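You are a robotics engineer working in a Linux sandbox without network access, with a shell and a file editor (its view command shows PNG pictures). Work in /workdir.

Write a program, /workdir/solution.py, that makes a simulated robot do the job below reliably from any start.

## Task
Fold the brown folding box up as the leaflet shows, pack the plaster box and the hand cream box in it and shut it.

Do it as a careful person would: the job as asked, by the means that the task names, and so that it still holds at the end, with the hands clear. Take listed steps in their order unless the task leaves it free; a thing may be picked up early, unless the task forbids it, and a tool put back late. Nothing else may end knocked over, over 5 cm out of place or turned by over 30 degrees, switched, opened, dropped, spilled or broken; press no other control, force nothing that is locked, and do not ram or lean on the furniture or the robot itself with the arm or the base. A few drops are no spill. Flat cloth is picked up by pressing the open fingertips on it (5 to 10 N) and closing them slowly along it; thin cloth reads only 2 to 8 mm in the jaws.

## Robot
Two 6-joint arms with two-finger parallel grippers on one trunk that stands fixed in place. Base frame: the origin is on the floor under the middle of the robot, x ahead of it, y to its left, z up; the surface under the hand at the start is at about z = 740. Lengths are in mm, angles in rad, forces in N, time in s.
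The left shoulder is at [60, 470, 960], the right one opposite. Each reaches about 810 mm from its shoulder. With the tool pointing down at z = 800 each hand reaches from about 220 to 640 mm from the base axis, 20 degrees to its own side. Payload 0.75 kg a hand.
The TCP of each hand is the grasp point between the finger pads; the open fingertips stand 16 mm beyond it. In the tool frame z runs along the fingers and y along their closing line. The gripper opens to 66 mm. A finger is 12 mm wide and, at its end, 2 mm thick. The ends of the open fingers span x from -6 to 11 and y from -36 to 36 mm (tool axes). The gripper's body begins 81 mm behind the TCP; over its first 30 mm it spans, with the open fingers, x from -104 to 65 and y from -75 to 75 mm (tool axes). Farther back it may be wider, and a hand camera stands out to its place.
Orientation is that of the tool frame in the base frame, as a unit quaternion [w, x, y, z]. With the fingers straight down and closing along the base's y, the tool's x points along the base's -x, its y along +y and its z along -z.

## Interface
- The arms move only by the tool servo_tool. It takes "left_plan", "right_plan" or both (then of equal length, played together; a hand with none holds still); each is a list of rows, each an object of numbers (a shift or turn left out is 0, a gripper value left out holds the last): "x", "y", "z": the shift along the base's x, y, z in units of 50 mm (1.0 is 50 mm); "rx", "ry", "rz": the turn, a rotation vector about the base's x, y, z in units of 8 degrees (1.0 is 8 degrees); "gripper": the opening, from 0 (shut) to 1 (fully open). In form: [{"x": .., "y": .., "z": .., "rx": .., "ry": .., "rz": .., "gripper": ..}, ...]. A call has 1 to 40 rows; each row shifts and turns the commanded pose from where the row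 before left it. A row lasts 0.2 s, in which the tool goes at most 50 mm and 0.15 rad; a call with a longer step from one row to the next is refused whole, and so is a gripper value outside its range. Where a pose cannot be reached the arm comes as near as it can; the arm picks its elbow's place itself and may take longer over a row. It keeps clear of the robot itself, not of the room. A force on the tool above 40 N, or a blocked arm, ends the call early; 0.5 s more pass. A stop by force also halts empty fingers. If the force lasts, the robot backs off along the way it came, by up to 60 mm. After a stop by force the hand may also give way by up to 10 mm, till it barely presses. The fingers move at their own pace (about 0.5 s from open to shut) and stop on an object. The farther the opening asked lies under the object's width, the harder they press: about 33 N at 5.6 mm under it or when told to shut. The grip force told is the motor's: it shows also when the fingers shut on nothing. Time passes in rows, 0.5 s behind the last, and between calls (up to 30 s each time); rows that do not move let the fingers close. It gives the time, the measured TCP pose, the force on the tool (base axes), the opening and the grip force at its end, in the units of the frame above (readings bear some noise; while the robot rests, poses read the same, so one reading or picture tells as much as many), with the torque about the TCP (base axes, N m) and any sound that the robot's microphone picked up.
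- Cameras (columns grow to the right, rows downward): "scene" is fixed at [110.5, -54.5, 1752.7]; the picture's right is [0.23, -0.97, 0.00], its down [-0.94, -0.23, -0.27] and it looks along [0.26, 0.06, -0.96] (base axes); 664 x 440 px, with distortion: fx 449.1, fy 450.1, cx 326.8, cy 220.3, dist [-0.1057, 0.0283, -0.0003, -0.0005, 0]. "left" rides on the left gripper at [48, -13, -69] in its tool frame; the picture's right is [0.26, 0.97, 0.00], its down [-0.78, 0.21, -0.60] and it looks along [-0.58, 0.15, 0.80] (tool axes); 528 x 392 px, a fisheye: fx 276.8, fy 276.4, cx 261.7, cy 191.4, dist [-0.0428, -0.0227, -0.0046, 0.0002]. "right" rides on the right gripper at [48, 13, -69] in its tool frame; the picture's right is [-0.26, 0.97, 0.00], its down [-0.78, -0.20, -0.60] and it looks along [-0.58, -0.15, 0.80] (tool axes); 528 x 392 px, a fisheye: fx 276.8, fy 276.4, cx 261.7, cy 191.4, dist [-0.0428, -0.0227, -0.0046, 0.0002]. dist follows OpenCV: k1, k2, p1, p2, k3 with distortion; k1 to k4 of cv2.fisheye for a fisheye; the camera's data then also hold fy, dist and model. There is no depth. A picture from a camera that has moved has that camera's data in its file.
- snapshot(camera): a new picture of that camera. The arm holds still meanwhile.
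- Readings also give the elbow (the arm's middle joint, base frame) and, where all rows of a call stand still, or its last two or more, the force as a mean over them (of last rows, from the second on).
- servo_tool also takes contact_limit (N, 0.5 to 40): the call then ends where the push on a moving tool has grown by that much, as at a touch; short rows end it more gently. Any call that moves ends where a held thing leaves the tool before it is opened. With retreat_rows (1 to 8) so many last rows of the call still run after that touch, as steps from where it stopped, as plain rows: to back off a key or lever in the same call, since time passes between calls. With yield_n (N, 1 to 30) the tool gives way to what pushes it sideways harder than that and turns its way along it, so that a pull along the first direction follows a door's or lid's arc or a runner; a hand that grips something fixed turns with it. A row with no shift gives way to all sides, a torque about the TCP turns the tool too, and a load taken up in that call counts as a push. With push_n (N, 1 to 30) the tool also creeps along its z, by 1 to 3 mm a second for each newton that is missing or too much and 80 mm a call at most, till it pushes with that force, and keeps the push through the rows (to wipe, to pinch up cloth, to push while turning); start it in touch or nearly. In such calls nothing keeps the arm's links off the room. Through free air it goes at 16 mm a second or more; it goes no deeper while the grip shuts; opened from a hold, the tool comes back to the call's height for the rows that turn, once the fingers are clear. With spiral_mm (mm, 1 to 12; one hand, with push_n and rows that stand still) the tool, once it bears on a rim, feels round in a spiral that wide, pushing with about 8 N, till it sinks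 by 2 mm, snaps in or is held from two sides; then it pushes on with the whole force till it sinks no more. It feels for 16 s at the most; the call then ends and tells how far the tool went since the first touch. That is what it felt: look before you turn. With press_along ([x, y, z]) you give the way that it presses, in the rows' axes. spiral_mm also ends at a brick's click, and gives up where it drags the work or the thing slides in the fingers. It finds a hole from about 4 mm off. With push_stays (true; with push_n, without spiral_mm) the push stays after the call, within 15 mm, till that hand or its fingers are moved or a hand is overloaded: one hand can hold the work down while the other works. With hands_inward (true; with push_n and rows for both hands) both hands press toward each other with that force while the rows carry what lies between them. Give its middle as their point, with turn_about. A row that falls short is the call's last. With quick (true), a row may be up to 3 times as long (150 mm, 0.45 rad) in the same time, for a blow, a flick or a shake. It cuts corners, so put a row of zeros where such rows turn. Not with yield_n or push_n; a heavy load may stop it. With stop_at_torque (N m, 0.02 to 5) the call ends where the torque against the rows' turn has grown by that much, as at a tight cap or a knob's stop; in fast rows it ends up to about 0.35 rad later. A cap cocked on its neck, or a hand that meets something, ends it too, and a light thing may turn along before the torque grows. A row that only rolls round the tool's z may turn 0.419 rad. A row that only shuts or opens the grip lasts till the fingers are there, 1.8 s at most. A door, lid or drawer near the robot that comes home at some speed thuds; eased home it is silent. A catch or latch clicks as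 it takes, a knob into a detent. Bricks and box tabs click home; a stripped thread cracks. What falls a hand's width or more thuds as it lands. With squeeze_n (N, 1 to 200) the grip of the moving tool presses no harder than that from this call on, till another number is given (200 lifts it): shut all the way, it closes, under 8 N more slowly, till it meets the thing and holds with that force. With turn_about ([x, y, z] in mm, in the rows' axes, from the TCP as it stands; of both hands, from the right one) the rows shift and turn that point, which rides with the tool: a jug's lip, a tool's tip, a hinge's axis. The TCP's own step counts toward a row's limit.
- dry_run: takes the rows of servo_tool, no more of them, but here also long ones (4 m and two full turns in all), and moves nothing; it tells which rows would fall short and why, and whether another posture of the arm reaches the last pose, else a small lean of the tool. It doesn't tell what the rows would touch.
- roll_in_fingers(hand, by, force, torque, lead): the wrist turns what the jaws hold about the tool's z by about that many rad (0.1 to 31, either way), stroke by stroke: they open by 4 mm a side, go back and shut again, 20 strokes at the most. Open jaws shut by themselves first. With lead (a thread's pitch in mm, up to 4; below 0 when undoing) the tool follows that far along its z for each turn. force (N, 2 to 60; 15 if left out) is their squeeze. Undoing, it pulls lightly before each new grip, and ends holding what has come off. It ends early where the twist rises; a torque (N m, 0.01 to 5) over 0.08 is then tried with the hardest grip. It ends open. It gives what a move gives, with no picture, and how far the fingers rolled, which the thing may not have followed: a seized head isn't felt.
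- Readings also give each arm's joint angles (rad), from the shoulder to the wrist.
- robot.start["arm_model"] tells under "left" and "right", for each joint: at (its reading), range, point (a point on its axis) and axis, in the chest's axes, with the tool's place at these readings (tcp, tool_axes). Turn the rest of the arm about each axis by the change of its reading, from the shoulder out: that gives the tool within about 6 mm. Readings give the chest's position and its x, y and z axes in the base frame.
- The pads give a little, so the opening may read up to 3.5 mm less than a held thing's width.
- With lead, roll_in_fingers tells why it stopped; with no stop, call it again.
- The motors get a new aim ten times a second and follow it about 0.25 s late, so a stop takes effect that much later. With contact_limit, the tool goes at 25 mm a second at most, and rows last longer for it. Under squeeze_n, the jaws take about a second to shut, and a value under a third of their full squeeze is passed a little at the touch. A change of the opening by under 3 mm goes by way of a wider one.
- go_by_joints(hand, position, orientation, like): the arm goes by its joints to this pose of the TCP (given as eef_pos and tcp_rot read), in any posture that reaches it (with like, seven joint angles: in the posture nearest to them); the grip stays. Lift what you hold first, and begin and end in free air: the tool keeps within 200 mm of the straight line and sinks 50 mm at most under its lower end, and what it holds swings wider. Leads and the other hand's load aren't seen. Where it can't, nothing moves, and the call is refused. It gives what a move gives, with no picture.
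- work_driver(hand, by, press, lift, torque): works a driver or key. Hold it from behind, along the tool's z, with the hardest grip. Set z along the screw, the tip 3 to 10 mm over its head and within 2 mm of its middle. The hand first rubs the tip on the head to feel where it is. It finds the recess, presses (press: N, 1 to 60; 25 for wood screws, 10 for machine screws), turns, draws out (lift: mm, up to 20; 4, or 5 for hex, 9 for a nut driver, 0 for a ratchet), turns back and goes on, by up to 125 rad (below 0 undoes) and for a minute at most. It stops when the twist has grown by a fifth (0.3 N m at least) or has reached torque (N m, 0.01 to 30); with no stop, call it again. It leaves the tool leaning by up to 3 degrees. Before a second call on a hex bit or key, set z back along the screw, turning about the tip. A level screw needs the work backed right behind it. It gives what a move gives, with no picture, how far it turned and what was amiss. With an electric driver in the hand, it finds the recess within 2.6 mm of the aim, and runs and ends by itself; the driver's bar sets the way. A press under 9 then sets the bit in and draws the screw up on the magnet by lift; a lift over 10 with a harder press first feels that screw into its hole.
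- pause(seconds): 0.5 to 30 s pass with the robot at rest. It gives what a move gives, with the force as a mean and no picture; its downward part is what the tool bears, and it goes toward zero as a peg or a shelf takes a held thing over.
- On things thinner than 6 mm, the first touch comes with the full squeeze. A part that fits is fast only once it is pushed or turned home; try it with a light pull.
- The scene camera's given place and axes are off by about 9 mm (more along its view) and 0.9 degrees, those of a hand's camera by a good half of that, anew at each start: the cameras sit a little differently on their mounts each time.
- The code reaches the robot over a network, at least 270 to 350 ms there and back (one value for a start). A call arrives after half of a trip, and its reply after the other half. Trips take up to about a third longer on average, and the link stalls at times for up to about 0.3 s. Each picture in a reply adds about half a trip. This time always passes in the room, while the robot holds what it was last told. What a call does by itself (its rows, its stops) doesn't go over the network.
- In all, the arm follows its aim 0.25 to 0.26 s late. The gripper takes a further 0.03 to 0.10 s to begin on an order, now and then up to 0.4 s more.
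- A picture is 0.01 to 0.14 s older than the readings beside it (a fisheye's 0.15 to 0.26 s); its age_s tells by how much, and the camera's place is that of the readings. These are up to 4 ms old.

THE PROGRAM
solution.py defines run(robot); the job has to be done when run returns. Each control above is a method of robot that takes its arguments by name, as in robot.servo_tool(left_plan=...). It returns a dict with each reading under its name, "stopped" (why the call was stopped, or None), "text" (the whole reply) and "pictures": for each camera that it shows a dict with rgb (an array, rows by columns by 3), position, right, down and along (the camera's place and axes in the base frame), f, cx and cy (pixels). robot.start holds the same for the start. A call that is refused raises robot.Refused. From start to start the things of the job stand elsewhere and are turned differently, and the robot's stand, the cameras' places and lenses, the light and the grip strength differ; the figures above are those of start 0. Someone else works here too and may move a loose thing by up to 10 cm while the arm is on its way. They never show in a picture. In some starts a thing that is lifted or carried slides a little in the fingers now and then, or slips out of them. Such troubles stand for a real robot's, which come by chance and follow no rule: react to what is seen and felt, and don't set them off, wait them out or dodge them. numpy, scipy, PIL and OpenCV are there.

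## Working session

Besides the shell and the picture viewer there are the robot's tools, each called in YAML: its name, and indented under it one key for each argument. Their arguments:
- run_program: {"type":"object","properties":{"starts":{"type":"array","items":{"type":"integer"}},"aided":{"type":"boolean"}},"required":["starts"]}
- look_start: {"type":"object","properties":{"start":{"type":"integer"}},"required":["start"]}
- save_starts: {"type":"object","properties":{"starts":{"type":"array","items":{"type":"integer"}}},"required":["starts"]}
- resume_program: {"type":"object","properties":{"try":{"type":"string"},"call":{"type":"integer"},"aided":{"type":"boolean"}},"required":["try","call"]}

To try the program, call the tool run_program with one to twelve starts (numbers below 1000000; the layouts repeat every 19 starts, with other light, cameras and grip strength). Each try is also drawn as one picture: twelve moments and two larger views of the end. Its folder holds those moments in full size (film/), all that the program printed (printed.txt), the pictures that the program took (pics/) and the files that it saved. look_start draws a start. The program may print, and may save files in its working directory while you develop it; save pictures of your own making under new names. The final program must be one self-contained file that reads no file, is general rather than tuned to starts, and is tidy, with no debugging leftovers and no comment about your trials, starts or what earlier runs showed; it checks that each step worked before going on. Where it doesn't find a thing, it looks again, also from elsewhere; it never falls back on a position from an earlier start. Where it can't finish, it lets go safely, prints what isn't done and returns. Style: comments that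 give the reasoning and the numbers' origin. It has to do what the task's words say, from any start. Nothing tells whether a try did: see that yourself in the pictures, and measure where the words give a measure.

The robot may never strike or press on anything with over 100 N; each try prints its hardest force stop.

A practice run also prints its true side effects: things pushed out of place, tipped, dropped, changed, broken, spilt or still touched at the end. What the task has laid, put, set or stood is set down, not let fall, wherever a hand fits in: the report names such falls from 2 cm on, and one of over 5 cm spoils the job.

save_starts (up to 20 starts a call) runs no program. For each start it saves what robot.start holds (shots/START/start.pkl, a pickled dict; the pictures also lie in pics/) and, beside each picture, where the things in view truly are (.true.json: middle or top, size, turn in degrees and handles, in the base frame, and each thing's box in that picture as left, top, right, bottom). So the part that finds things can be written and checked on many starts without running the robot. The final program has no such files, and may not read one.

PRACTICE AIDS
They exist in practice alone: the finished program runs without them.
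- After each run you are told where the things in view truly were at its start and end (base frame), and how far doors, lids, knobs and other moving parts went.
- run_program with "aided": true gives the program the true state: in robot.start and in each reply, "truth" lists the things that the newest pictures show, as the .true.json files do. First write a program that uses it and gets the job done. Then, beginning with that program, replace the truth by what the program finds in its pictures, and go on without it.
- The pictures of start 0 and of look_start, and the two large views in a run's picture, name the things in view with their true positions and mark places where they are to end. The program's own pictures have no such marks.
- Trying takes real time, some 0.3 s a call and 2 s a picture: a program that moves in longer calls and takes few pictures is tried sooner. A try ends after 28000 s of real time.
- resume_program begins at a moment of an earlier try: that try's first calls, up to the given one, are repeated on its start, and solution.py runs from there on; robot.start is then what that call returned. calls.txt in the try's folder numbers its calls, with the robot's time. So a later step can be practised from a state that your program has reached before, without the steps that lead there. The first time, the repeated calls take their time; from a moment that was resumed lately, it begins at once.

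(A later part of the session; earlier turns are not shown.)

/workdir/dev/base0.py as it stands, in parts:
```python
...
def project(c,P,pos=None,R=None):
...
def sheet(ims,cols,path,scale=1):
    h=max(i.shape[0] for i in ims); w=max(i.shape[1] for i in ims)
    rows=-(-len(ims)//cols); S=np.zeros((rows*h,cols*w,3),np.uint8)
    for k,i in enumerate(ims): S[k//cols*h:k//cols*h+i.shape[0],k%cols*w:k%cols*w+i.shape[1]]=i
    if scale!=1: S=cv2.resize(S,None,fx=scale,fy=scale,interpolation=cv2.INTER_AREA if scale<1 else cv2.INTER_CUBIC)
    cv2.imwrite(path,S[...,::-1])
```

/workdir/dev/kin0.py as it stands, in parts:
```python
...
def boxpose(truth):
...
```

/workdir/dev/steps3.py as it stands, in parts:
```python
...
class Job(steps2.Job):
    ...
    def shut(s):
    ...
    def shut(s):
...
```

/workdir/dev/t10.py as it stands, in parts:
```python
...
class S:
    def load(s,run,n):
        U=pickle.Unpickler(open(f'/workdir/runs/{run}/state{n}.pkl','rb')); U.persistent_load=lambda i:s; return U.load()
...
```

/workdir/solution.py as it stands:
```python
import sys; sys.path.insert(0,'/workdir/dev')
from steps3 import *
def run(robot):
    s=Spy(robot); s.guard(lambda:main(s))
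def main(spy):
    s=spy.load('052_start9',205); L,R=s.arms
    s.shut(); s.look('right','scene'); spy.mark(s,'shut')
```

View /workdir/tmp/a.png

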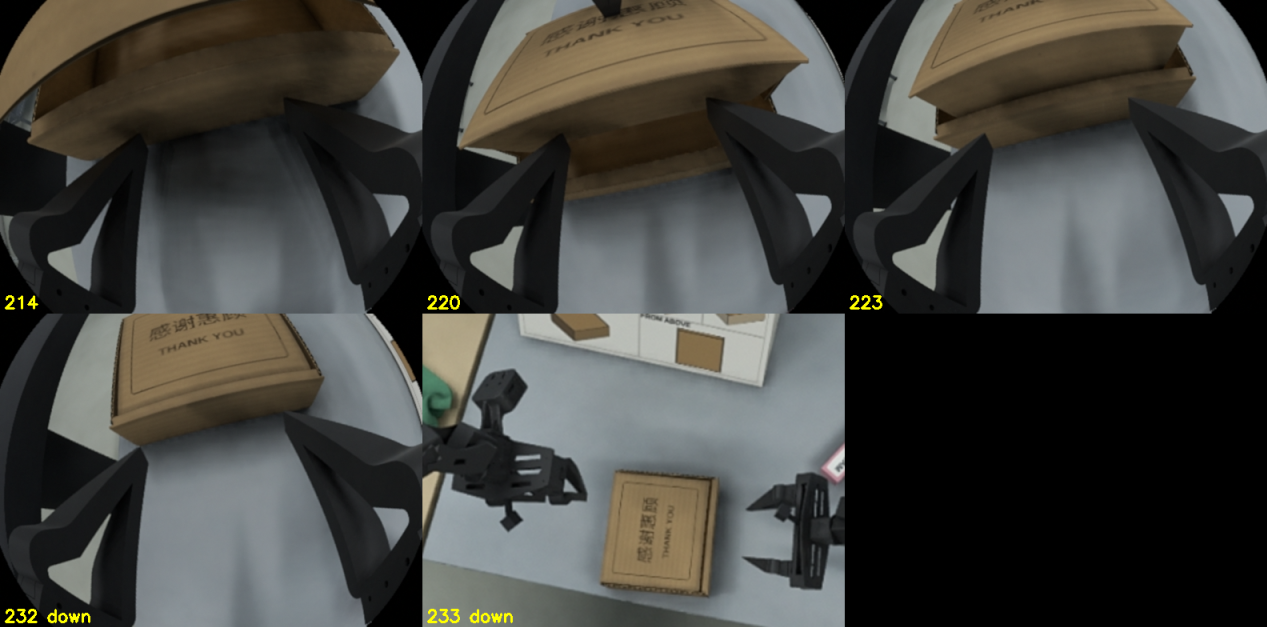

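```bash
cd /workdir
cat dev/t8.py runs/023_start9/solution.py dev/lay.py; python3 dev/lay.py; ls shots/0 shots/0/pics; cat runs/056_start9/calls.txt | tail -2 | cut -c1-200
```

```text
from vis0 import *
import sys
from scipy.optimize import least_squares
run=sys.argv[1]
L=pickle.load(open(f'../runs/{run}/log.pkl','rb')); T=pickle.load(open(f'../runs/{run}/touch.pkl','rb'))
DQ9={'left':np.radians([1.08,0.97,-1.09,-3.42,0.95,0.22]),'right':np.radians([-0.7,-0.82,0.75,2.86,-0.53,1.66])}
def grav(h,q):
    p,R,pts,ax=fk(h,q,True)
    ms=[((pts[1]+pts[2])/2*0.7+0.3*pts[2],0.8,2),(pts[2]*0.6+pts[3]*0.4,0.75,3),(pts[3]+R[:,2]*85-R[:,0]*15,0.75,6)]
    return np.array([sum(ax[j]@np.cross(c-pts[j],[0,0,-9.81e-3*m]) for c,m,n in ms if j<n) for j in range(6)])
for h in ('left','right'):
    V=[l for l in L if l['cam']==h]; c0,R0=boxpose([t for l in V for t in l['truth']]); pre=[]
    for l in V:
        c=l['pic']; p=np.array(l['read'][h+'_eef_pos']); R=q2R(l['read'][h+'_tcp_rot']); q=ik(h,p,R); t=R.T@(c['position']-p); Rm=R.T@camR(c)
        p1,R1=fk(h,q+DQ9[h]); f=fitcam(c,c0,R0,p1+R1@t,R1@Rm); print(len(f['r']),'%.2f'%np.median(abs(f['r'])),end=' | ')
        pre.append((q,t,Rm,grav(h,q),f))
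    print()
    def model(x,q,mode): return fk(h,q+np.radians(x[:6]+(mode&1)*x[12:18]*np.tanh(grav(h,q)/0.03)+(mode>>1)*x[18:24]*grav(h,q)))
    def res(x,mode):
        out=[]
        for q,t,Rm,g,f in pre:
            p,R=model(x,q,mode); B=Rz(x[26]); p=c0+B@(p-c0)+[x[24],x[25],0]; R=B@R
            Rc=R@rv(np.radians(x[9:12]))@Rm; pc=p+R@(t+x[6:9]); tip=Rm.T@(np.array([0,0,100])-t)
            out.append(np.r_[pc+Rc@tip-f['pos']-f['R']@tip,3*np.degrees(logR(Rc@f['R'].T))])
        return np.array(out)
    sig=np.r_[[2]*6,[4]*3,[.5]*3,[.5]*6,[.5]*6,[.5,.5,.2]]*2
    for mode in range(4):
        s=least_squares(lambda x:np.r_[res(x,mode).ravel(),x/sig],np.zeros(27),loss='soft_l1'); r=res(s.x,mode); x=s.x
        with np.printoptions(precision=2): print(h,mode,'rms',np.sqrt((r**2).mean(0)),'off',x[:6],'cam',x[6:12],'\n  bl',x[12:18],'sag',x[18:24],x[24:])
        o=[]
        for hh,k,out in T:
            if hh!=h: continue
            for q,F in out:
                if F[2]>5: break
            p,R=model(x,q,mode); o.append('%.1f(%.0f)'%(min((p+R@[a,0,16])[2] for a in (-2,8))-743,F[2]))
        print('  touch',*o)
    for hh,k,out in T[:14:3]:
        if hh==h: print(k,[(round(float((lambda p,R:p+R@[3,0,16])(*model(x,q,mode))[2]-743),1),float(F[2])) for q,F in out])
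import sys; sys.path.insert(0,'/workdir/dev')
from harness import *
from b_arm import *
def run(robot):
    s=Spy(robot); s.guard(lambda:main(s))
def main(s):
    b=Body(s); L,R=b.arms; s.snapshot(camera='scene'); c0,R0=boxpose(s.truth); c0[2]=740
    L.offsets=np.radians([1.08,0.97,-1.09,-3.42,0.95,0.22]); R.offsets=np.radians([-0.7,-0.82,0.75,2.86,-0.53,1.66]); L.restart(); R.restart()
    c0=np.array([384,20,740.]); T=[]
    for a in (R,L):
        k=a.side; o=L if a is R else R
        b.move(o,Point(np.array([330,380*o.side,1000.]),tool(0)))
        for (x,y,z),yaw,lean,ry in (((-40,80,200),0,0,0),((0,0,120),90,15,0),((80,40,60),90,20,8),((-80,40,60),90,15,-8),((0,40,100),-90,5,0),((0,180,150),-90,30,0),((-30,120,130),0,35,0),((0,30,50),-90,15,0),((0,60,100),40,0,-15)):
            b.move(a,Point(c0+[x,k*y,z],rot_y(ry)@tool(k*yaw,lean,-90*k),66),Point(),Point()); s.snapshot(camera=a.name)
        for (x,y),yaw,lean,ry in (((0,40),90,0,0),((80,60),90,15,0),((-60,60),90,15,0),((0,60),0,0,0),((0,60),-90,0,0),((0,60),-90,20,0),((0,60),0,25,0)):
            Q=rot_y(ry)@tool(k*yaw,lean,-90*k); b.move(a,Point(c0+[x,k*y,40],Q,0),Point(c0+[x,k*y,14])); out=[]
            for z in (8,4,0,-4,-8):
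                b.push(a,Point(c0+[x,k*y,z])); out.append((a.read_joints(),a.force()))
            T.append((a.name,(x,y,yaw,lean),out)); b.move(a,Point(c0+[x,k*y,40])); s.p(a.name,a.pose()[0]-a.goal.place,np.degrees(a.bias[:6]),round(a.bias[6],2))
        b.move(a,Point(c0+[0,k*100,200],None,66))
    pickle.dump(T,open('touch.pkl','wb'))
from vis0 import *
ims=[]
for k in range(19):
    T={}
    for c in ('left','right','scene'):
        for t in json.load(open(f'/workdir/shots/{k}/pics/000_{c}.true.json'))['things']: T[t['name'].replace('brown folding ','')]=t
    im=np.full((200,400,3),255,np.uint8); px=lambda P:np.int32(np.c_[(620-P[:,1])/3,(720-P[:,0])/3])
    c0,R0=boxpose(T)
    for cc,RR,col in ((np.array([375,10,0]),np.eye(3),(0,200,0)),(c0,R0,(150,90,30))):
        for n,p in PANELS.items(): cv2.polylines(im,[px(np.array(p[3])@RR[:2,:2].T+cc[:2])],True,col,1)
    s=f'{k} box {c0[:2].round()} {np.degrees(logR(R0)[2]):.0f}'
    for n,t in T.items():
        if not n.startswith('box') and 'size' in t:
            P=(np.array([[1,1],[1,-1],[-1,-1],[-1,1]])*t['size'][:2]/2)@Rz(t['yaw'])[:2,:2].T+t['centre'][:2]
            cv2.fillPoly(im,[px(P)],(0,0,255) if 'plas' in n else (255,0,150) if 'cream' in n else (200,200,0)); s+=f' | {n[:7]} {t["centre"][:2]} {t["yaw"]}'
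    cv2.putText(im,str(k),(5,20),0,.7,(0,0,0),2); cv2.rectangle(im,(0,0),(399,199),(0,0,0)); ims.append(im); print(s)
sheet(ims,4,'/workdir/tmp/a.png')
0 box [420.  70.] 11 | plaster [569.0, -234.0] 138.0 | hand cr [347.0, -199.0] -101.0 | yellow- [338.0, -435.0] -93.0
1 box [395. 141.] -1 | plaster [509.0, -233.0] -142.0 | hand cr [315.0, -154.0] -117.0 | green-t [338.0, -757.0] -89.0 | red-tap [338.0, -664.0] -88.0 | purple- [338.0, -571.0] -91.0 | orange- [338.0, -478.0] -87.0 | route b [515.0, -570.0] -90.0
2 box [440.  -8.] 12 | plaster [527.0, -322.0] 170.0 | hand cr [338.0, -326.0] 142.0
3 box [420. 142.] -2 | plaster [514.0, -264.0] -161.0 | hand cr [370.0, -257.0] 52.0 | yellow- [338.0, -385.0] -93.0 | orange- [338.0, -478.0] -87.0
4 box [434. 161.] 12 | plaster [495.0, -186.0] 42.0 | hand cr [325.0, -140.0] -122.0 | yellow- [338.0, -335.0] -93.0
5 box [391. 131.] 18 | plaster [535.0, -159.0] 93.0 | hand cr [371.0, -178.0] 66.0 | yellow- [338.0, -335.0] -93.0
6 box [412.  75.] 28 | plaster [567.0, -120.0] -144.0 | hand cr [478.0, -262.0] 107.0 | yellow- [338.0, -385.0] -93.0
7 box [423.  -5.] -16 | plaster [566.0, -283.0] -97.0 | hand cr [392.0, -302.0] 133.0 | yellow- [338.0, -435.0] -93.0 | orange- [338.0, -528.0] -87.0 | purple- [338.0, -621.0] -91.0
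8 box [420. 134.] -33 | plaster [509.0, -188.0] -29.0 | hand cr [346.0, -104.0] 2.0
9 box [422.  66.] 4 | plaster [495.0, -320.0] -171.0 | hand cr [576.0, -211.0] 147.0 | yellow- [388.0, -435.0] -93.0
10 box [427. 254.] -21 | plaster [455.0, -29.0] 104.0 | hand cr [352.0, -82.0] 105.0 | yellow- [338.0, -235.0] -93.0 | orange- [338.0, -328.0] -87.0
11 box [403. 169.] 10 | plaster [488.0, -129.0] 141.0 | hand cr [372.0, -137.0] -65.0
12 box [425. 147.] 23 | plaster [501.0, -161.0] 13.0 | hand cr [357.0, -140.0] 13.0 | yellow- [338.0, -335.0] -93.0 | orange- [338.0, -428.0] -87.0
13 box [463. 143.] 22 | plaster [507.0, -172.0] -128.0 | hand cr [383.0, -90.0] 152.0 | yellow- [338.0, -335.0] -93.0 | orange- [338.0, -428.0] -87.0
14 box [420.  69.] -14 | plaster [548.0, -192.0] 93.0 | hand cr [367.0, -225.0] -145.0 | yellow- [388.0, -335.0] -93.0 | orange- [388.0, -428.0] -87.0
15 box [434.  48.] -10 | plaster [288.0, -292.0] 76.0 | hand cr [613.0, -180.0] 54.0 | yellow- [338.0, -435.0] -93.0
16 box [362.  34.] 5 | plaster [445.0, -274.0] 85.0 | hand cr [326.0, -396.0] -168.0 | yellow- [338.0, -485.0] -93.0 | orange- [338.0, -578.0] -87.0
17 box [354.  75.] -8 | plaster [633.0, -130.0] 8.0 | hand cr [405.0, -208.0] 169.0
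18 box [392.  78.] 32 | plaster [474.0, -170.0] 173.0 | hand cr [366.0, -270.0] 68.0
shots/0:
pics
start.pkl

shots/0/pics:
000_left.json
000_left.png
000_left.true.json
000_right.json
000_right.png
000_right.true.json
000_scene.json
000_scene.png
000_scene.true.json
232 605.8 s snapshot
233 606.3 s snapshot
```

View /workdir/tmp/a.png

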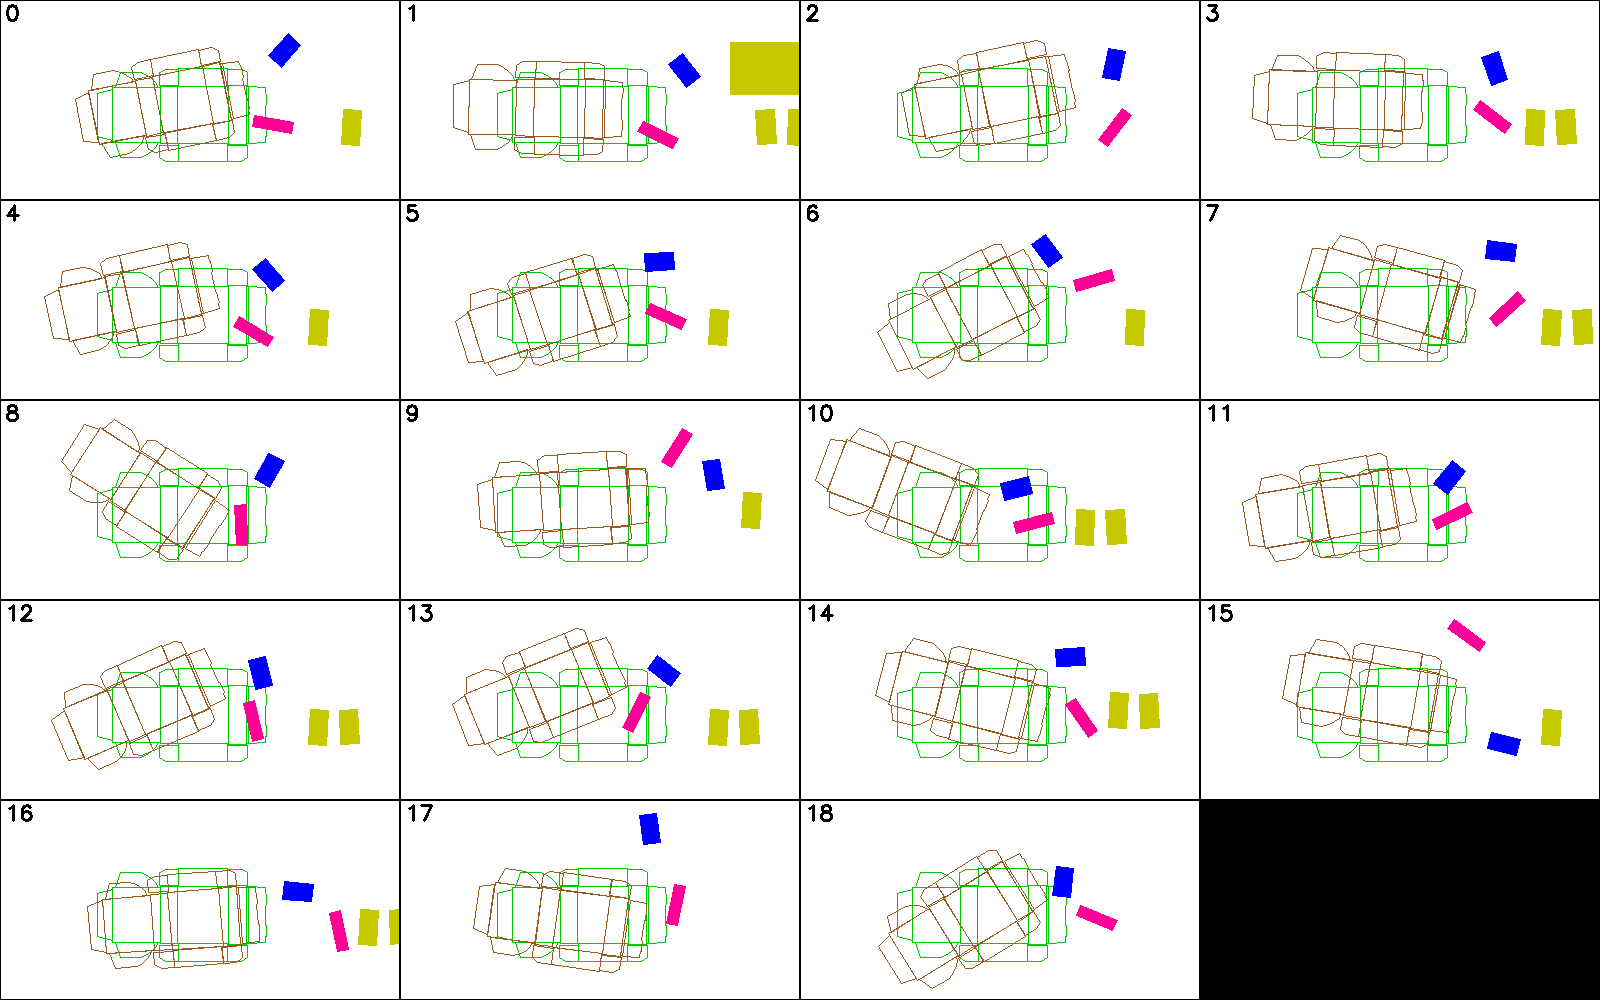

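```bash
cd /workdir && ls runs | tr '\n' ' '; cd dev; python3 -c "
from base0 import *
ims=[]
for k in (10,8,9,13,15,17):
    ims.append(pickle.load(open(f'/workdir/shots/{k}/start.pkl','rb'))['pictures']['scene']['rgb'])
sheet(ims,3,'/workdir/tmp/a.png',0.9)
d=pickle.load(open(f'/workdir/shots/10/start.pkl','rb')); print({k:v for k,v in d['pictures']['left'].items() if k!='rgb'}); print({k:v for k,v in d['pictures']['scene'].items() if k!='rgb'})
for k in range(19):
    d=pickle.load(open(f'/workdir/shots/{k}/start.pkl','rb')); c=d['pictures']['scene']; print(k,np.round(c['position']),np.round(c['along'],2).tolist(),round(c['f']),c['rgb'].shape,np.round(d['left_eef_pos']),np.round(d['right_eef_pos']))
"
```

```text
002_start0 003_start9 004_start2 004_start9 005_start9 006_start9 007_start9 008_start9 009_start9 010_start9 011_start9 012_start9 013_start9 014_start9 015_start9 016_start9 017_start9 018_start9 019_start9 020_start9 021_start9 022_start2 023_start9 024_start9 025_start9 026_start9 027_start9 028_start9 029_start9 030_start9 031_start9 032_start9 033_start9 034_start9 035_start9 036_start9 037_start9 038_start9 039_start9 040_start9 041_start9 042_start9 043_start9 044_start9 045_start9 046_start9 047_start14 047_start3 047_start9 048_start5 049_start5 050_start9 051_start9 052_start9 053_start9 054_start9 055_start9 056_start9 {'position': array([ 278.3,  248.7, 1133.7]), 'right': array([-0.3,  1. ,  0. ]), 'down': array([0.8, 0.2, 0.6]), 'along': array([ 0.6,  0.2, -0.8]), 'f': 276.8, 'cx': 261.7, 'cy': 191.4, 'fy': 276.4, 'dist': array([-0., -0., -0.,  0.]), 'model': 'fisheye', 'age_s': 0.224}
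{'position': array([  48.3,  395.1, 2085.8]), 'right': array([-0.4, -0.9,  0. ]), 'down': array([-0.8,  0.4, -0.3]), 'along': array([ 0.3, -0.1, -0.9]), 'f': 542.4, 'cx': 326.8, 'cy': 220.3, 'fy': 543.6, 'dist': array([-0.1,  0. , -0. , -0. ,  0. ]), 'model': 'radial', 'age_s': 0.018}
0 [ 110.  -54. 1753.] [0.26, 0.06, -0.96] 449 (440, 664, 3) [ 337.  108. 1008.] [ 384. -228. 1019.]
1 [  21. -268. 1904.] [0.35, 0.07, -0.94] 463 (440, 664, 3) [ 343.   89. 1043.] [ 309. -732.  956.]
2 [ 158. -229. 1773.] [0.19, 0.1, -0.98] 398 (440, 664, 3) [ 353.   26. 1000.] [ 324. -320. 1060.]
3 [ 305.  371. 1728.] [0.11, -0.33, -0.94] 366 (440, 664, 3) [ 349.   60. 1033.] [ 405. -245. 1036.]
4 [ 297. -110. 1760.] [0.1, 0.14, -0.98] 375 (440, 664, 3) [ 328.  135. 1057.] [ 331. -125. 1040.]
5 [  77.   84. 2084.] [0.25, -0.01, -0.97] 542 (440, 664, 3) [ 330.  129. 1054.] [ 320. -151. 1048.]
6 [  44.   64. 1725.] [0.38, -0.06, -0.92] 532 (440, 664, 3) [ 324.  143. 1044.] [ 370. -194. 1011.]
7 [ 312.  667. 1379.] [0.25, -0.73, -0.63] 429 (440, 664, 3) [ 352.   45. 1022.] [ 400. -390.  992.]
8 [ 222.   69. 1748.] [0.17, 0.0, -0.98] 446 (440, 664, 3) [379. 178. 973.] [ 330. -128. 1041.]
9 [ 241.  -94. 1748.] [0.24, 0.04, -0.97] 500 (440, 664, 3) [ 341.   96. 1040.] [ 368. -198. 1010.]
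10 [  48.  395. 2086.] [0.28, -0.14, -0.95] 542 (440, 664, 3) [ 326.  262. 1064.] [ 288.  -30. 1015.]
11 [ 117.  162. 1720.] [0.28, -0.11, -0.95] 542 (440, 664, 3) [381. 172. 975.] [ 339. -100. 1032.]
12 [ 124.  -86. 1698.] [0.26, 0.17, -0.95] 430 (440, 664, 3) [ 313.  167. 1061.] [ 397. -131.  969.]
13 [-546.  798. 2007.] [0.54, -0.45, -0.72] 542 (440, 664, 3) [ 326.  138. 1018.] [ 380. -173.  974.]
14 [   9.  -95. 2028.] [0.31, 0.1, -0.95] 542 (440, 664, 3) [330. 129. 997.] [ 372. -190.  977.]
15 [ 131.  -69. 1757.] [0.22, 0.02, -0.98] 415 (440, 664, 3) [334. 116. 992.] [ 410. -206.  992.]
16 [ 242.  -62. 1816.] [0.12, -0.04, -0.99] 465 (440, 664, 3) [ 348.   68. 1032.] [ 434. -372. 1005.]
17 [  51.  196. 2054.] [0.3, -0.11, -0.95] 542 (440, 664, 3) [ 342.   94. 1014.] [ 369. -197. 1024.]
18 [ 196. -205. 1770.] [0.16, 0.14, -0.98] 395 (440, 664, 3) [ 332.  124. 1038.] [ 320. -151. 1011.]
```

View /workdir/tmp/a.png

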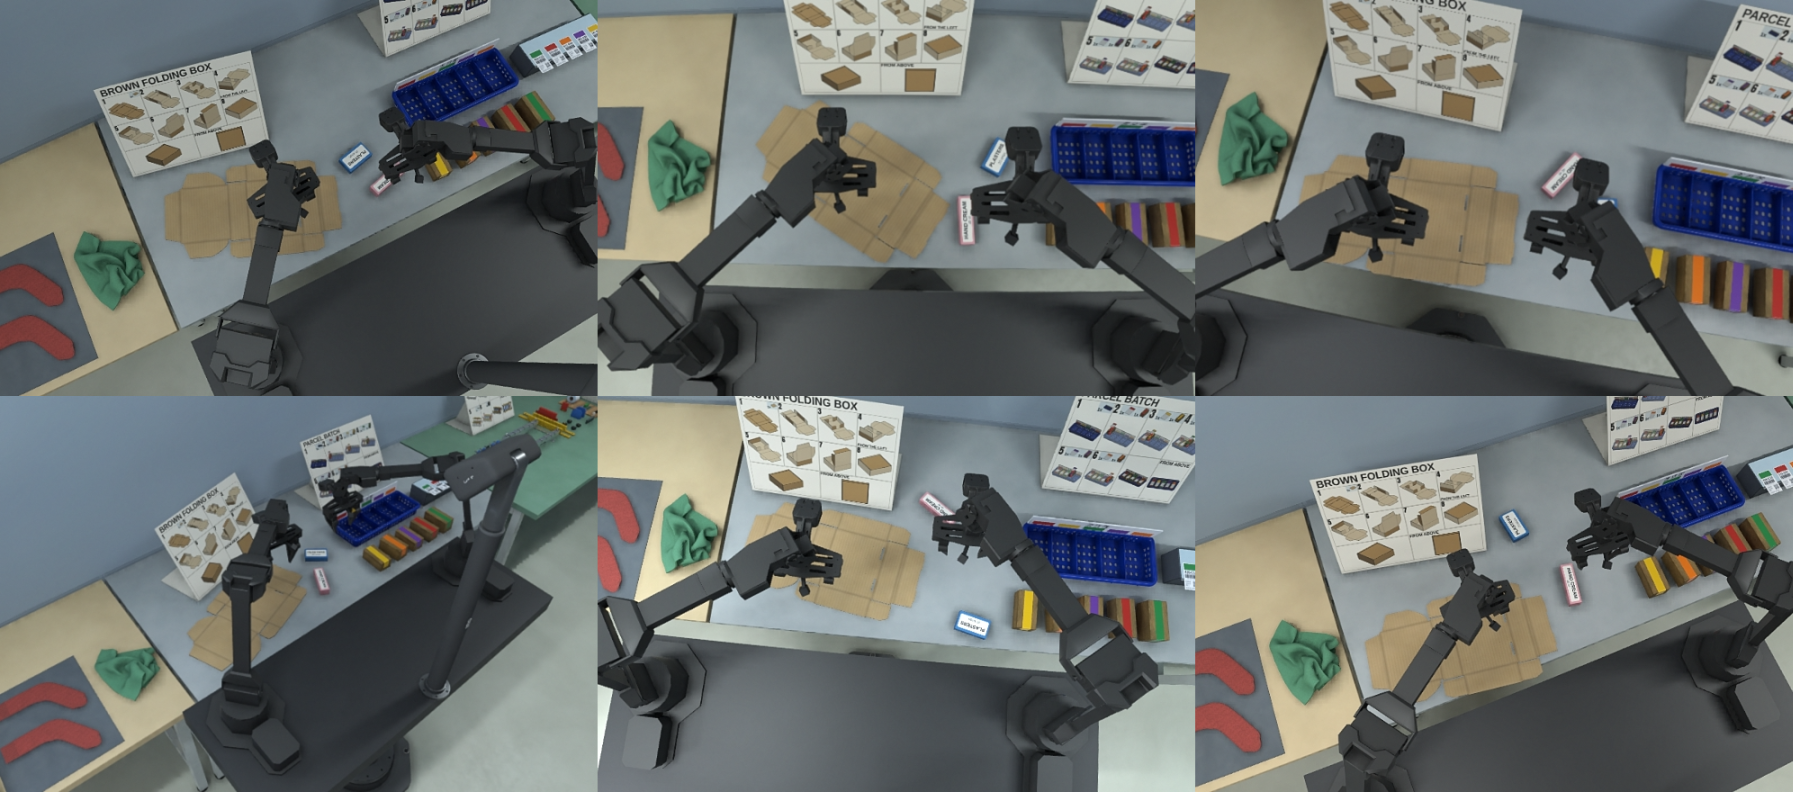

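```bash
cd /workdir/dev; cat > t15.py <<'EOF'
from vis0 import *
ims=[]
for k in range(19):
    T={}
    for c in ('left','right','scene'):
        for t in json.load(open(f'/workdir/shots/{k}/pics/000_{c}.true.json'))['things']: T[t['name'].replace('brown folding ','')]=t
    c0,R0=boxpose(T); d=pickle.load(open(f'/workdir/shots/{k}/start.pkl','rb')); s=str(k)
    for cam in ('scene','left','right'):
        c=d['pictures'][cam]; im=cv2.GaussianBlur(c['rgb'].astype(np.float32),(0,0),1); nc=(im[...,0]-im[...,2])/(im.mean(2)+10)
        def stat(P):
            u=project(c,P).round().astype(int); ok=(u[:,0]>=0)&(u[:,0]<im.shape[1])&(u[:,1]>=0)&(u[:,1]<im.shape[0]); u=u[ok]; v=im[u[:,1],u[:,0]]; g=v.mean(1)>70
            return '%5.2f/%3.0f'%(np.median(nc[u[g,1],u[g,0]]),np.median(v[g])) if g.sum()>3 else '    -    '
        g=np.array([(x,y,0) for x in range(-60,61,20) for y in range(-140,200,20)]); g2=np.array([(x,y,0) for x in (-170,170,190) for y in range(-240,-150,10)]+[(x,-225,0) for x in range(-100,100,10)])
        s+=' | '+stat(g@R0.T+c0)+' '+stat(g2@R0.T+c0)
    print(s)
    if k in (0,3,5,8,10,12,13,17): ims.append(d['pictures']['right']['rgb'])
sheet(ims,4,'/workdir/tmp/a.png',0.9)
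EOF
python3 t15.py
```

```text
0 |  0.37/134 -0.08/155 |  0.33/134 -0.12/154 |  0.40/137 -0.05/157
1 |  0.33/135 -0.12/143 |  0.40/131 -0.06/131 |     -         -    
2 |  0.24/134 -0.20/155 |  0.27/131 -0.17/149 |  0.28/139 -0.16/155
3 |  0.43/118 -0.04/124 |  0.37/104 -0.09/108 |  0.35/142 -0.11/162
4 |  0.40/125 -0.06/140 |  0.29/129 -0.16/145 |  0.37/134 -0.07/142
5 |  0.37/118 -0.08/132 |  0.41/151 -0.03/165 |  0.38/118 -0.06/127
6 |  0.34/122 -0.12/135 |  0.28/123 -0.18/150 |  0.30/133 -0.16/164
7 |  0.41/102 -0.05/119 |  0.41/123 -0.05/148 |  0.37/127 -0.09/142
8 |  0.37/119 -0.08/140 |  0.37/134 -0.09/149 |  0.34/127 -0.11/135
9 |  0.37/123 -0.09/137 |  0.32/140 -0.13/157 |  0.36/131 -0.09/143
10 |  0.35/114 -0.12/120 |  0.30/137 -0.17/142 |  0.35/160 -0.11/168
11 |  0.41/109 -0.05/114 |  0.34/142 -0.13/144 |  0.33/122 -0.13/119
12 |  0.26/129 -0.10/136 |  0.24/133 -0.20/149 |  0.26/132 -0.19/144
13 |  0.31/110 -0.07/124 |  0.23/122 -0.12/122 |  0.29/116 -0.14/127
14 |  0.34/116 -0.11/134 |  0.32/148 -0.13/179 |  0.33/ 97 -0.14/104
15 |  0.34/144 -0.12/167 |  0.38/125 -0.07/141 |  0.33/145 -0.12/161
16 |  0.28/115 -0.18/129 |  0.32/103 -0.14/124 |  0.23/122 -0.23/137
17 |  0.38/129 -0.06/141 |  0.40/126 -0.05/139 |  0.41/114 -0.04/123
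18 |  0.39/151 -0.04/159 |  0.43/169  0.02/174 |  0.39/162 -0.05/174
```

View /workdir/tmp/a.png

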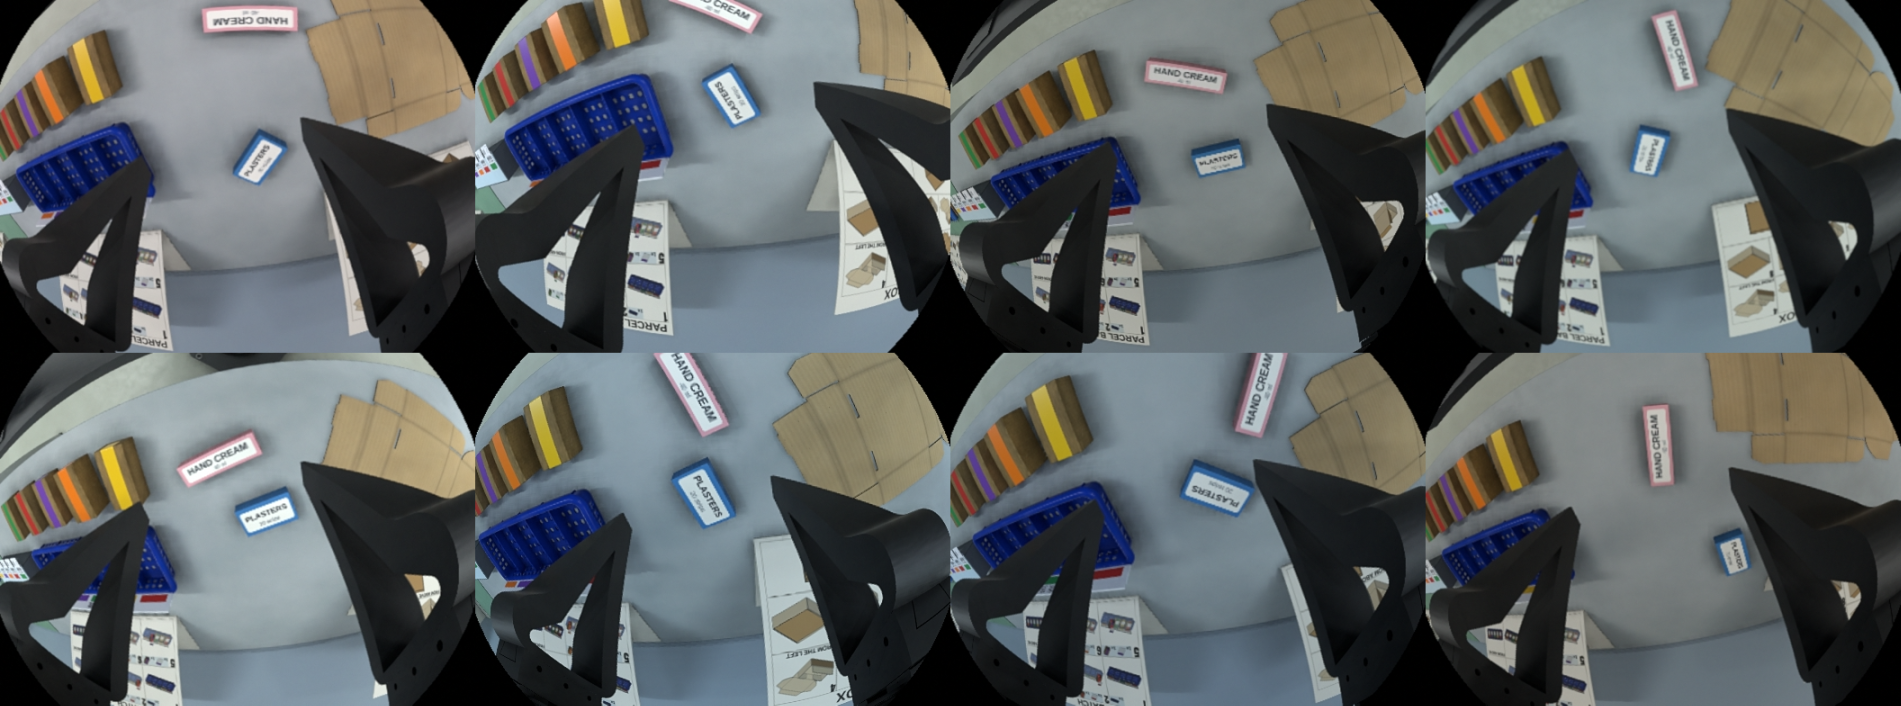

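```bash
cd /workdir; cut -c1-150 runs/038_start9/log.txt; cut -c1-170 runs/039_start9/log.txt | sed -n '1,11p;21,30p;42,60p'; grep -h grip runs/052_start9/log.txt runs/050_start9/log.txt | cut -c1-150
```

```text
2 LOOK {'x': 421.8, 'y': 67.3, 'yaw': 3.6}
4 hold [-1.5 50.2  2.9] e [-1.5  0.2 -0.1] F [ 0. -3. 19.] w 66.0 [] [ 0. -1.] 4.0 0
5 slid [-3.  51.2  3.6] e [-3.   1.2 -0.4] F [ 5. -1.  6.] w 66.0 [] [ 5. -2.] 3.0 0
7 LOOK {'x': 378.2, 'y': 63.4, 'yaw': 2.5}
10 hold [20.4  5.9  5.5] e [0.4 0.9 2.5] F [ 5.  9. 32.] w 66.3 [] [2. 1.] 3.0 0
11 LOOK {'x': 379.9, 'y': 66.7, 'yaw': 2.8}
13 push [-139.8   32.4   -2.2] e [-0.3  3.7 -2.5] F [-19.   3.   1.] w 66.1 [0.4] [-0. -2.] 3.0 0
14 half [-137.3   32.3   14.9] e [-1.   3.1 -3.3] F [-17.   4.  -1.] w 66.1 [19.2] [-0. -2.] 3.0 0
15 pried [-115.7   32.6   35. ] e [11.4  3.9  1.4] F [-3.  0. -2.] w 66.0 [57.4] [-0. -2.] 3.0 0
16 rest [-137.6   28.9   36.6] e [0.5 0.8 0.1] F [ 1. -3. -0.] w 66.0 [27.3] [-0. -2.] 3.0 0
19 hold [ 19.  -25.7   5.8] e [-1.  -0.7  2.7] F [ 4.  6. 26.] w 65.9 [] [-0. -1.] 3.0 0
21 under [-100.4   50.8   37.5] e [-1.6  0.6 -1.1] F [-4. -0. -3.] w 66.0 [74.4] [-0. -2.] 3.0 0
22 over [-57.1  51.3  22.6] e [-6.5  0.9  3.4] F [-10.   8.  24.] w 66.0 [147.9] [-0. -2.] 3.0 0
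23 more [-54.3  51.5  17.1] e [-3.8  1.4  1.1] F [-7.  3. 18.] w 66.0 [157.9, -64.6, 0.0] [-0. -2.] 3.0 0
24 held [-53.5  51.2  15.8] e [-3.   1.2 -0.1] F [-9.  5. 21.] w 66.0 [159.7] [-0. -2.] 2.0 0
25 off [-87.5  50.2  89.6] e [-1.   0.3 -1.1] F [ 1.  0. -2.] w 66.0 [94.8] [-0. -2.] 2.0 0
29 hold [-21.    5.3   5.3] e [-0.9  0.3  2.3] F [ 3.  8. 31.] w 65.5 [] [1. 1.] 3.0 0
29 MARK near
31 push [136.9  28.3  -0.4] e [-2.6 -0.2 -0.5] F [22. -3.  7.] w 66.1 [0.1] [-0. -1.] 3.0 0
32 half [134.   29.3  16.7] e [-2.3  0.6 -1.3] F [22. -3. -0.] w 66.1 [18.7] [-0. -1.] 3.0 0
33 pried [124.9  29.4  33.8] e [-2.2  0.7 -0.1] F [18. -2.  6.] w 66.0 [39.9] [-0. -1.] 3.0 0
34 rest [133.3  29.6  28.6] e [-4.8  1.4 -7.7] F [-4.  4.  0.] w 66.0 [15.5] [-0. -1.] 3.0 0
37 hold [-20.1 -25.8   5.5] e [-0.1 -0.8  2.5] F [ 5.  8. 23.] w 65.6 [] [ 0. -2.] 3.0 0
39 under [97.4 49.7 38.6] e [-2.1 -0.9 -3.2] F [ 8. -3. -1.] w 66.0 [74.3] [-1. -1.] 3.0 0
40 over [52.6 50.2 27.1] e [2.1 0.4 7.6] F [10. -4.  9.] w 66.0 [142.4] [-1. -1.] 4.0 0
41 more [53.1 49.3 23. ] e [ 2.6 -0.7 10.9] F [ 2.  5. 20.] w 66.0 [146.5, -41.8, -25.9] [-1. -2.] 4.0 0
42 more [52.6 48.7 20.6] e [ 2.  -1.2 11.9] F [ 1.  5. 23.] w 66.0 [150.3, -41.8, -39.2] [-1. -2.] 4.0 0
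43 held [50.  48.3 15.2] e [-0.5 -1.5  6.6] F [ 1.  2. 22.] w 66.0 [159.9] [-1. -2.] 4.0 0
44 off [82.9 49.9 84.6] e [-3.6 -0.2 -5.3] F [-2.  1. -2.] w 66.0 [95.0] [-1. -2.] 4.0 0
44 MARK sides
48 hold [ 20.6 -24.9   5.6] e [-0.4  0.1  2.6] F [ 6.  8. 23.] w 65.6 [] [-1. -2.] 4.0 0
50 50 [ 74.  107.9  33.2] e [ 9.  10.4  0.2] F [11.  3. -2.] w 8.9 [98.7, 18.3] [-1. -2.] 4.0 0
51 120 [75.9 84.  32.5] e [20.7 30.3 -0.2] F [ 1. 24. 10.] w 31.9 [98.9, 29.1] [-4. -5.] 6.0 1
52 pinch [83.2 74.4 31.2] e [19.8 30.3 -1.6] F [ 1. 25. 10.] w 22.4 [97.4, 29.0] [-3. -6.] 6.0 1
53 held [83.6 72.7 31.4] e [20.2 28.5 -1.4] F [ 4. 24. 10.] w 22.3 [97.9, 28.3] [-3. -7.] 5.0 1
54 off [49.8 86.6 84.1] e [-2.5  0.4 -4.1] F [-1. -0. -2.] w 39.3 [89.5, 4.6] [-14.  -3.] 11.0 0
58 hold [-22.2 -26.    5.3] e [-1.1 -1.   2.3] F [ 4.  7. 23.] w 66.1 [] [-11.  -1.] 11.0 0
59    ! left hand out of reach, approached as far as the arm can: row 5 (row 5: the arm would meet the robot's body; short by 28.0 mm and 0.0 rad)
59 EXC Trouble('a move fell short') ['<lambda>:4', 'main:11', 'ear:39', 'move:231', 'follow:225']
48 hold [ 17.6 -24.6   5.8] e [-0.4  0.4  2.7] F [ 7. 10. 23.] w 65.6 [] [-1. -1.] 4.0 0
50 50 [ 52.2 109.6   9.8] e [-1.4  2.3 -1.2] F [-3.  2.  1.] w 30.5 [92.5, 47.6] [-0. -2.] 4.0 0
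51 100 [40.5 74.1  9.1] e [-3.3  3.7 -1.8] F [-2.  2.  1.] w 30.4 [91.9, 97.8] [-0. -2.] 4.0 0
53 rest [ 47.3 131.6  30.9] e [-4.7  0.8 -2.4] F [-2.  2.  0.] w 44.1 [91.9, 56.7] [-0. -3.] 4.0 0
55 120 [52.7 58.2 29.8] e [-2.4  4.2 -3.3] F [-3.  3.  2.] w 33.0 [91.1, 125.0] [-0. -3.] 4.0 0
56 pinch [62.2 50.5 28.6] e [-1.1  6.2 -4.5] F [-3.  4.  2.] w 20.8 [93.2, 148.0] [-1. -3.] 4.0 0
57 held [61.1 46.9 28.1] e [-2.2  2.5 -5. ] F [0. 0. 1.] w 23.4 [91.3, 147.5] [-1. -3.] 4.0 0
58 off [50.5 87.  84.7] e [-1.8  0.9 -3.6] F [-1.  0. -2.] w 39.3 [91.8, 84.4] [-2. -3.] 4.0 0
62 hold [-18.2 -25.6   5.4] e [-0.2 -0.6  2.4] F [ 5.  9. 22.] w 65.8 [] [-1. -2.] 4.0 0
64 50 [-56.4 110.3   8.5] e [-2.9  3.2 -2.6] F [-2.  3.  2.] w 30.4 [91.1, 46.3] [-0. -1.] 4.0 0
65 100 [-45.7  73.4   7. ] e [-2.1  3.2 -4.1] F [-1.  3.  1.] w 30.3 [91.1, 99.1] [-0. -1.] 4.0 0
84 120 [-55.9 -58.3  27.7] e [-0.8 -4.  -5.2] F [-1. -4.  0.] w 33.5 [88.2, 127.3] [-1. -1.] 4.0 0
85 pinch [-64.3 -48.7  27.1] e [-1.  -4.2 -5.7] F [-2. -6.  2.] w 22.6 [89.6, 148.1] [-1. -1.] 4.0 0
86 held [-64.3 -47.5  27.1] e [-0.9 -3.  -5.8] F [-1. -3. -1.] w 22.6 [89.6, 149.0] [-1. -1.] 4.0 0
87 off [-51.  -84.3  89.4] e [1.3 1.8 1.3] F [-0. -0. -2.] w 39.2 [86.4, 88.5] [-1. -1.] 4.0 0
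91 hold [17.8 16.5  3.5] e [-0.2  1.5  0.5] F [ 2. -2. 24.] w 65.7 [] [ 1. -4.] 4.0 0
93 50 [  50.3 -110.5    7.5] e [-3.2 -3.3 -3.4] F [-3. -3.  2.] w 30.2 [92.0, 51.2] [-0. -1.] 4.0 0
94 100 [ 41.6 -73.9   5.9] e [-2.2 -3.5 -5. ] F [-3. -3.  3.] w 30.3 [91.9, 98.7] [-0. -1.] 4.0 0
96 rest [  47.8 -131.9   28. ] e [-4.2 -1.1 -5.2] F [-4. -3.  2.] w 44.4 [91.5, 57.5] [-0. -1.] 4.0 0
98 120 [ 55.4 -57.   25.7] e [ 0.3 -2.8 -7.4] F [-4. -5.  2.] w 32.8 [92.0, 126.5] [-0. -1.] 4.0 0
99 pinch [ 63.6 -48.9  24. ] e [ 0.2 -4.5 -9.1] F [-6. -6.  1.] w 22.7 [91.9, 146.9] [-2. -1.] 4.0 0
115 MARK front
116 behind [  -5.5 -184.1   43.3] e [-5.6 -5.1 -5.7] F [0. 1. 2.] w 10.2 [38.1, 8.6, 1.3, 88.4, 87.0, 86.4, 87.9] [-0. -1.] 4.0 0
117 0 [ -4.5 -87.8  81.8] e [ -4.5  -5.8 -12.2] F [-4. -4.  1.] w 9.8 [79.5, 12.8, 4.1, 88.4, 88.6, 86.4, 87.9] [-0. -1.] 4.0 0
118 30 [ -2.1 -63.7  77.6] e [ -2.2  -8.8 -11.1] F [-4. -9.  3.] w 23.8 [90.5, 24.9, 10.3, 90.4, 90.1, 86.4, 87.9] [-0. -1.] 4.0 0
119 60 [ -0.4 -47.3  68.8] e [-0.6 -6.3 -6. ] F [-1. -3.  6.] w 41.3 [90.5, 56.9, 12.2, 92.6, 91.3, 86.5, 87.9] [-0. -1.] 4.0 0
121 90 [ -0.9 -40.9  50.4] e [-1.1 -4.9 -5.4] F [ 2. -1.  6.] w 52.4 [90.5, 90.6, 11.0, 93.7, 91.4, 89.4, 89.3] [-0. -1.] 4.0 0
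122 110 [ -1.5 -41.4  40.3] e [-1.7 -3.1 -2.6] F [ 2. -0.  6.] w 47.8 [87.9, 97.5, 22.4, 90.1, 89.8, 90.2, 90.1] [-0. -1.] 4.0 0
124 130 [ -6.5 -45.4  26.1] e [-6.4 -0.5 -5.5] F [-4. -2.  6.] w 36.1 [88.5, 97.1, 44.9, 89.9, 89.8, 90.2, 90.2] [-0. -1.] 4.0 0
125    ! stopped in row 2 (right hand): the held thing left the tool; the commanded pose is now the measured one
125 EXC Trouble('stopped in row 2 (right hand): the held thing left the tool; the commanded pose is now the measured one') ['<lambda>:4', 'main:13', 'roll:60', 'push:235'
175 grip [-118.9  141.9  137.8] e [-0.9 -0.3 -1.6] F [ 1. -3. -0.] w 2.0 [None, 26.5, 1.4, 0.0, None] [-0. -2.] 4.0 1
184 grip [117.5 154.  133.1] e [-0.5  0.8 -2.3] F [ 5. -2. -1.] w 1.9 [None, 23.5, -39.4, None, -0.3] [-1. -1.] 5.0 0
193 grip [  1.2 182.3 179. ] e [ 1.2 -0.3  0.1] F [-3.  1.  0.] w 1.7 [None, 20.7, -38.8, 93.6, 93.2] [-0. -2.] 5.0 0
148 grip [  0.4 -72.7  21. ] e [ 0.4  0.4 -1. ] F [-4. -4.  0.] w 8.2 [-0.6, 0.0, None, 0.1, 0.1] [ 1. -1.] 4.0 0
168 grip [118.5 180.3 117.7] e [ 0.5 -0.5  0. ] F [-0.  0.  0.] w 1.9 [43.0, 7.7, 1.4, 0.1, -0.1] [-0. -1.] 4.0 0
178 grip [-118.1  183.   114.9] e [-0.1 -1.3  0.1] F [-2.  1.  0.] w 2.1 [42.4, 5.6, -26.2, 0.1, 92.8] [-0. -2.] 4.0 0
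191 grip [ -0.3 234.8 141.9] e [-0.3  0.2 -0.1] F [ 0. -1. -0.] w 1.7 [40.6, 0.4, 3.6, -74.7, 92.6] [-0. -1.] 16.0 0
```

```bash
cd /workdir/dev; cat > t16.py <<'EOF'
from vis0 import *
from collections import defaultdict
S=defaultdict(list)
for k in range(19):
    d=pickle.load(open(f'/workdir/shots/{k}/start.pkl','rb'))
    for cam in ('scene','left','right'):
        c=d['pictures'][cam]; im=cv2.GaussianBlur(c['rgb'].astype(np.float32),(0,0),0.8)
        P=np.array([(x,y,740) for x in range(300,600,10) for y in range(-350,450,10)],float); u=project(c,P).round().astype(int); ok=(u[:,0]>=0)&(u[:,0]<im.shape[1])&(u[:,1]>=0)&(u[:,1]<im.shape[0]); v=im[u[ok,1],u[ok,0]]
        g=(v.mean(1)>80)&(v[:,0]<1.1*v[:,2])&(v[:,0]>0.7*v[:,2]); grey=np.median(v[g],0); im=im*140/grey; S['n'].append(g.sum())
        lum=im.mean(2); ch=(im@np.exp(2j*np.pi/3*np.arange(3)))/(lum+20); hue=np.degrees(np.angle(ch)); sat=abs(ch)
        if cam!='scene':
            f=(slice(250,330),slice(100,130) if cam=='right' else slice(400,430)); S['finger'].append((np.median(hue[f]),np.percentile(sat[f],50),np.percentile(sat[f],90),np.median(lum[f])))
        for t in json.load(open(f'/workdir/shots/{k}/pics/000_{cam}.true.json'))['things']:
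            key=[x for x in t if 'box' in x or 'pic' in x][0]; l,tp,r,b=[max(0,int(x)) for x in t[key]]; w=(slice(tp,b),slice(l,r))
            for n,h0,s0 in (('plaster',-150,.3),('cream',-15,.12),('box lid',33,.2),('route',-130,.3)):
                if n in t['name']:
                    m=(abs(hue[w]-h0)<28)&(sat[w]>s0)&(lum[w]>20)
                    if m.sum()>30: S[n+' '+cam[0].replace('l','r')].append((*np.percentile(hue[w][m],[10,50,90]),*np.percentile(sat[w][m],[25,50,90])))
print(min(S.pop('n')))
np.set_printoptions(precision=2)
for n,v in S.items(): v=np.array(v); print(n,len(v),v.min(0),v.max(0))
EOF
python3 t16.py
```

```text
Traceback (most recent call last):
  File "/workdir/dev/t16.py", line 14, in <module>
    key=[x for x in t if 'box' in x or 'pic' in x][0]; l,tp,r,b=[max(0,int(x)) for x in t[key]]; w=(slice(tp,b),slice(l,r))
        ~~~~~~~~~~~~~~~~~~~~~~~~~~~~~~~~~~~~~~~~~~^^^
IndexError: list index out of range
```

```bash
cd /workdir/dev; python3 -c "
import json; print(json.load(open('/workdir/shots/0/pics/000_right.true.json'))['things'][:3])"; sed -i "s/key=\[x for x in t if 'box' in x or 'pic' in x\]\[0\]/key=[x for x in t if isinstance(t[x],list) and len(t[x])==4][0]/" t16.py; python3 t16.py
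```

```text
[{'name': 'brown folding box', 'centre': [420.0, 70.0, 741.0], 'size': [173.0, 153.0, 3.0], 'yaw': 11.0, 'tilt': 0, 'foot_top_z': [740.0, 743.0], 'box': [389, -34, 521, 142]}, {'name': 'plaster box', 'centre': [569.0, -234.0, 751.0], 'size': [88.0, 52.0, 22.0], 'yaw': 138.0, 'tilt': 0, 'foot_top_z': [740.0, 762.0], 'box': [259, 143, 320, 207]}, {'name': 'brown folding box inside', 'top': [420.0, 72.0, 743.0], 'size': [146.0, 116.0], 'yaw': 11.0}]Traceback (most recent call last):
  File "/workdir/dev/t16.py", line 14, in <module>
    key=[x for x in t if isinstance(t[x],list) and len(t[x])==4][0]; l,tp,r,b=[max(0,int(x)) for x in t[key]]; w=(slice(tp,b),slice(l,r))
        ~~~~~~~~~~~~~~~~~~~~~~~~~~~~~~~~~~~~~~~~~~~~~~~~~~~~~~~~^^^
IndexError: list index out of range
```

```bash
cd /workdir/dev; sed -i "s/key=\[x for x in t if isinstance(t\[x\],list) and len(t\[x\])==4\]\[0\]/key='box'; t.setdefault('box',[0,0,1,1])/" t16.py; python3 t16.py
```

```text
124
plaster s 19 [-151.33 -150.63 -149.97    0.33    0.35    0.42] [-146.78 -145.84 -144.99    0.45    0.52    0.6 ]
cream s 19 [-12.3   -6.94  -3.62   0.14   0.15   0.18] [-5.68 -3.64  5.65  0.18  0.27  0.33]
box lid s 16 [31.21 31.99 32.69  0.29  0.33  0.34] [34.23 34.86 35.42  0.37  0.38  0.39]
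finger 38 [-148.67    0.01    0.02   20.57] [ 42.39   0.24   0.88 129.8 ]
cream r 35 [-10.83  -8.43  -6.2    0.15   0.19   0.26] [-6.09 -3.83  6.13  0.2   0.29  0.34]
box lid r 30 [32.05 32.77 33.47  0.34  0.34  0.35] [34.69 35.33 35.91  0.37  0.38  0.39]
plaster r 33 [-150.44 -149.92 -148.6     0.39    0.44    0.53] [-148.41 -147.52 -146.25    0.48    0.6     0.66]
route s 1 [-132.17 -130.97 -129.35    0.83    0.99    1.13] [-132.17 -130.97 -129.35    0.83    0.99    1.13]
route r 2 [-132.96 -131.21 -129.45    0.82    0.95    1.12] [-131.76 -130.42 -128.63    0.88    1.06    1.24]
```

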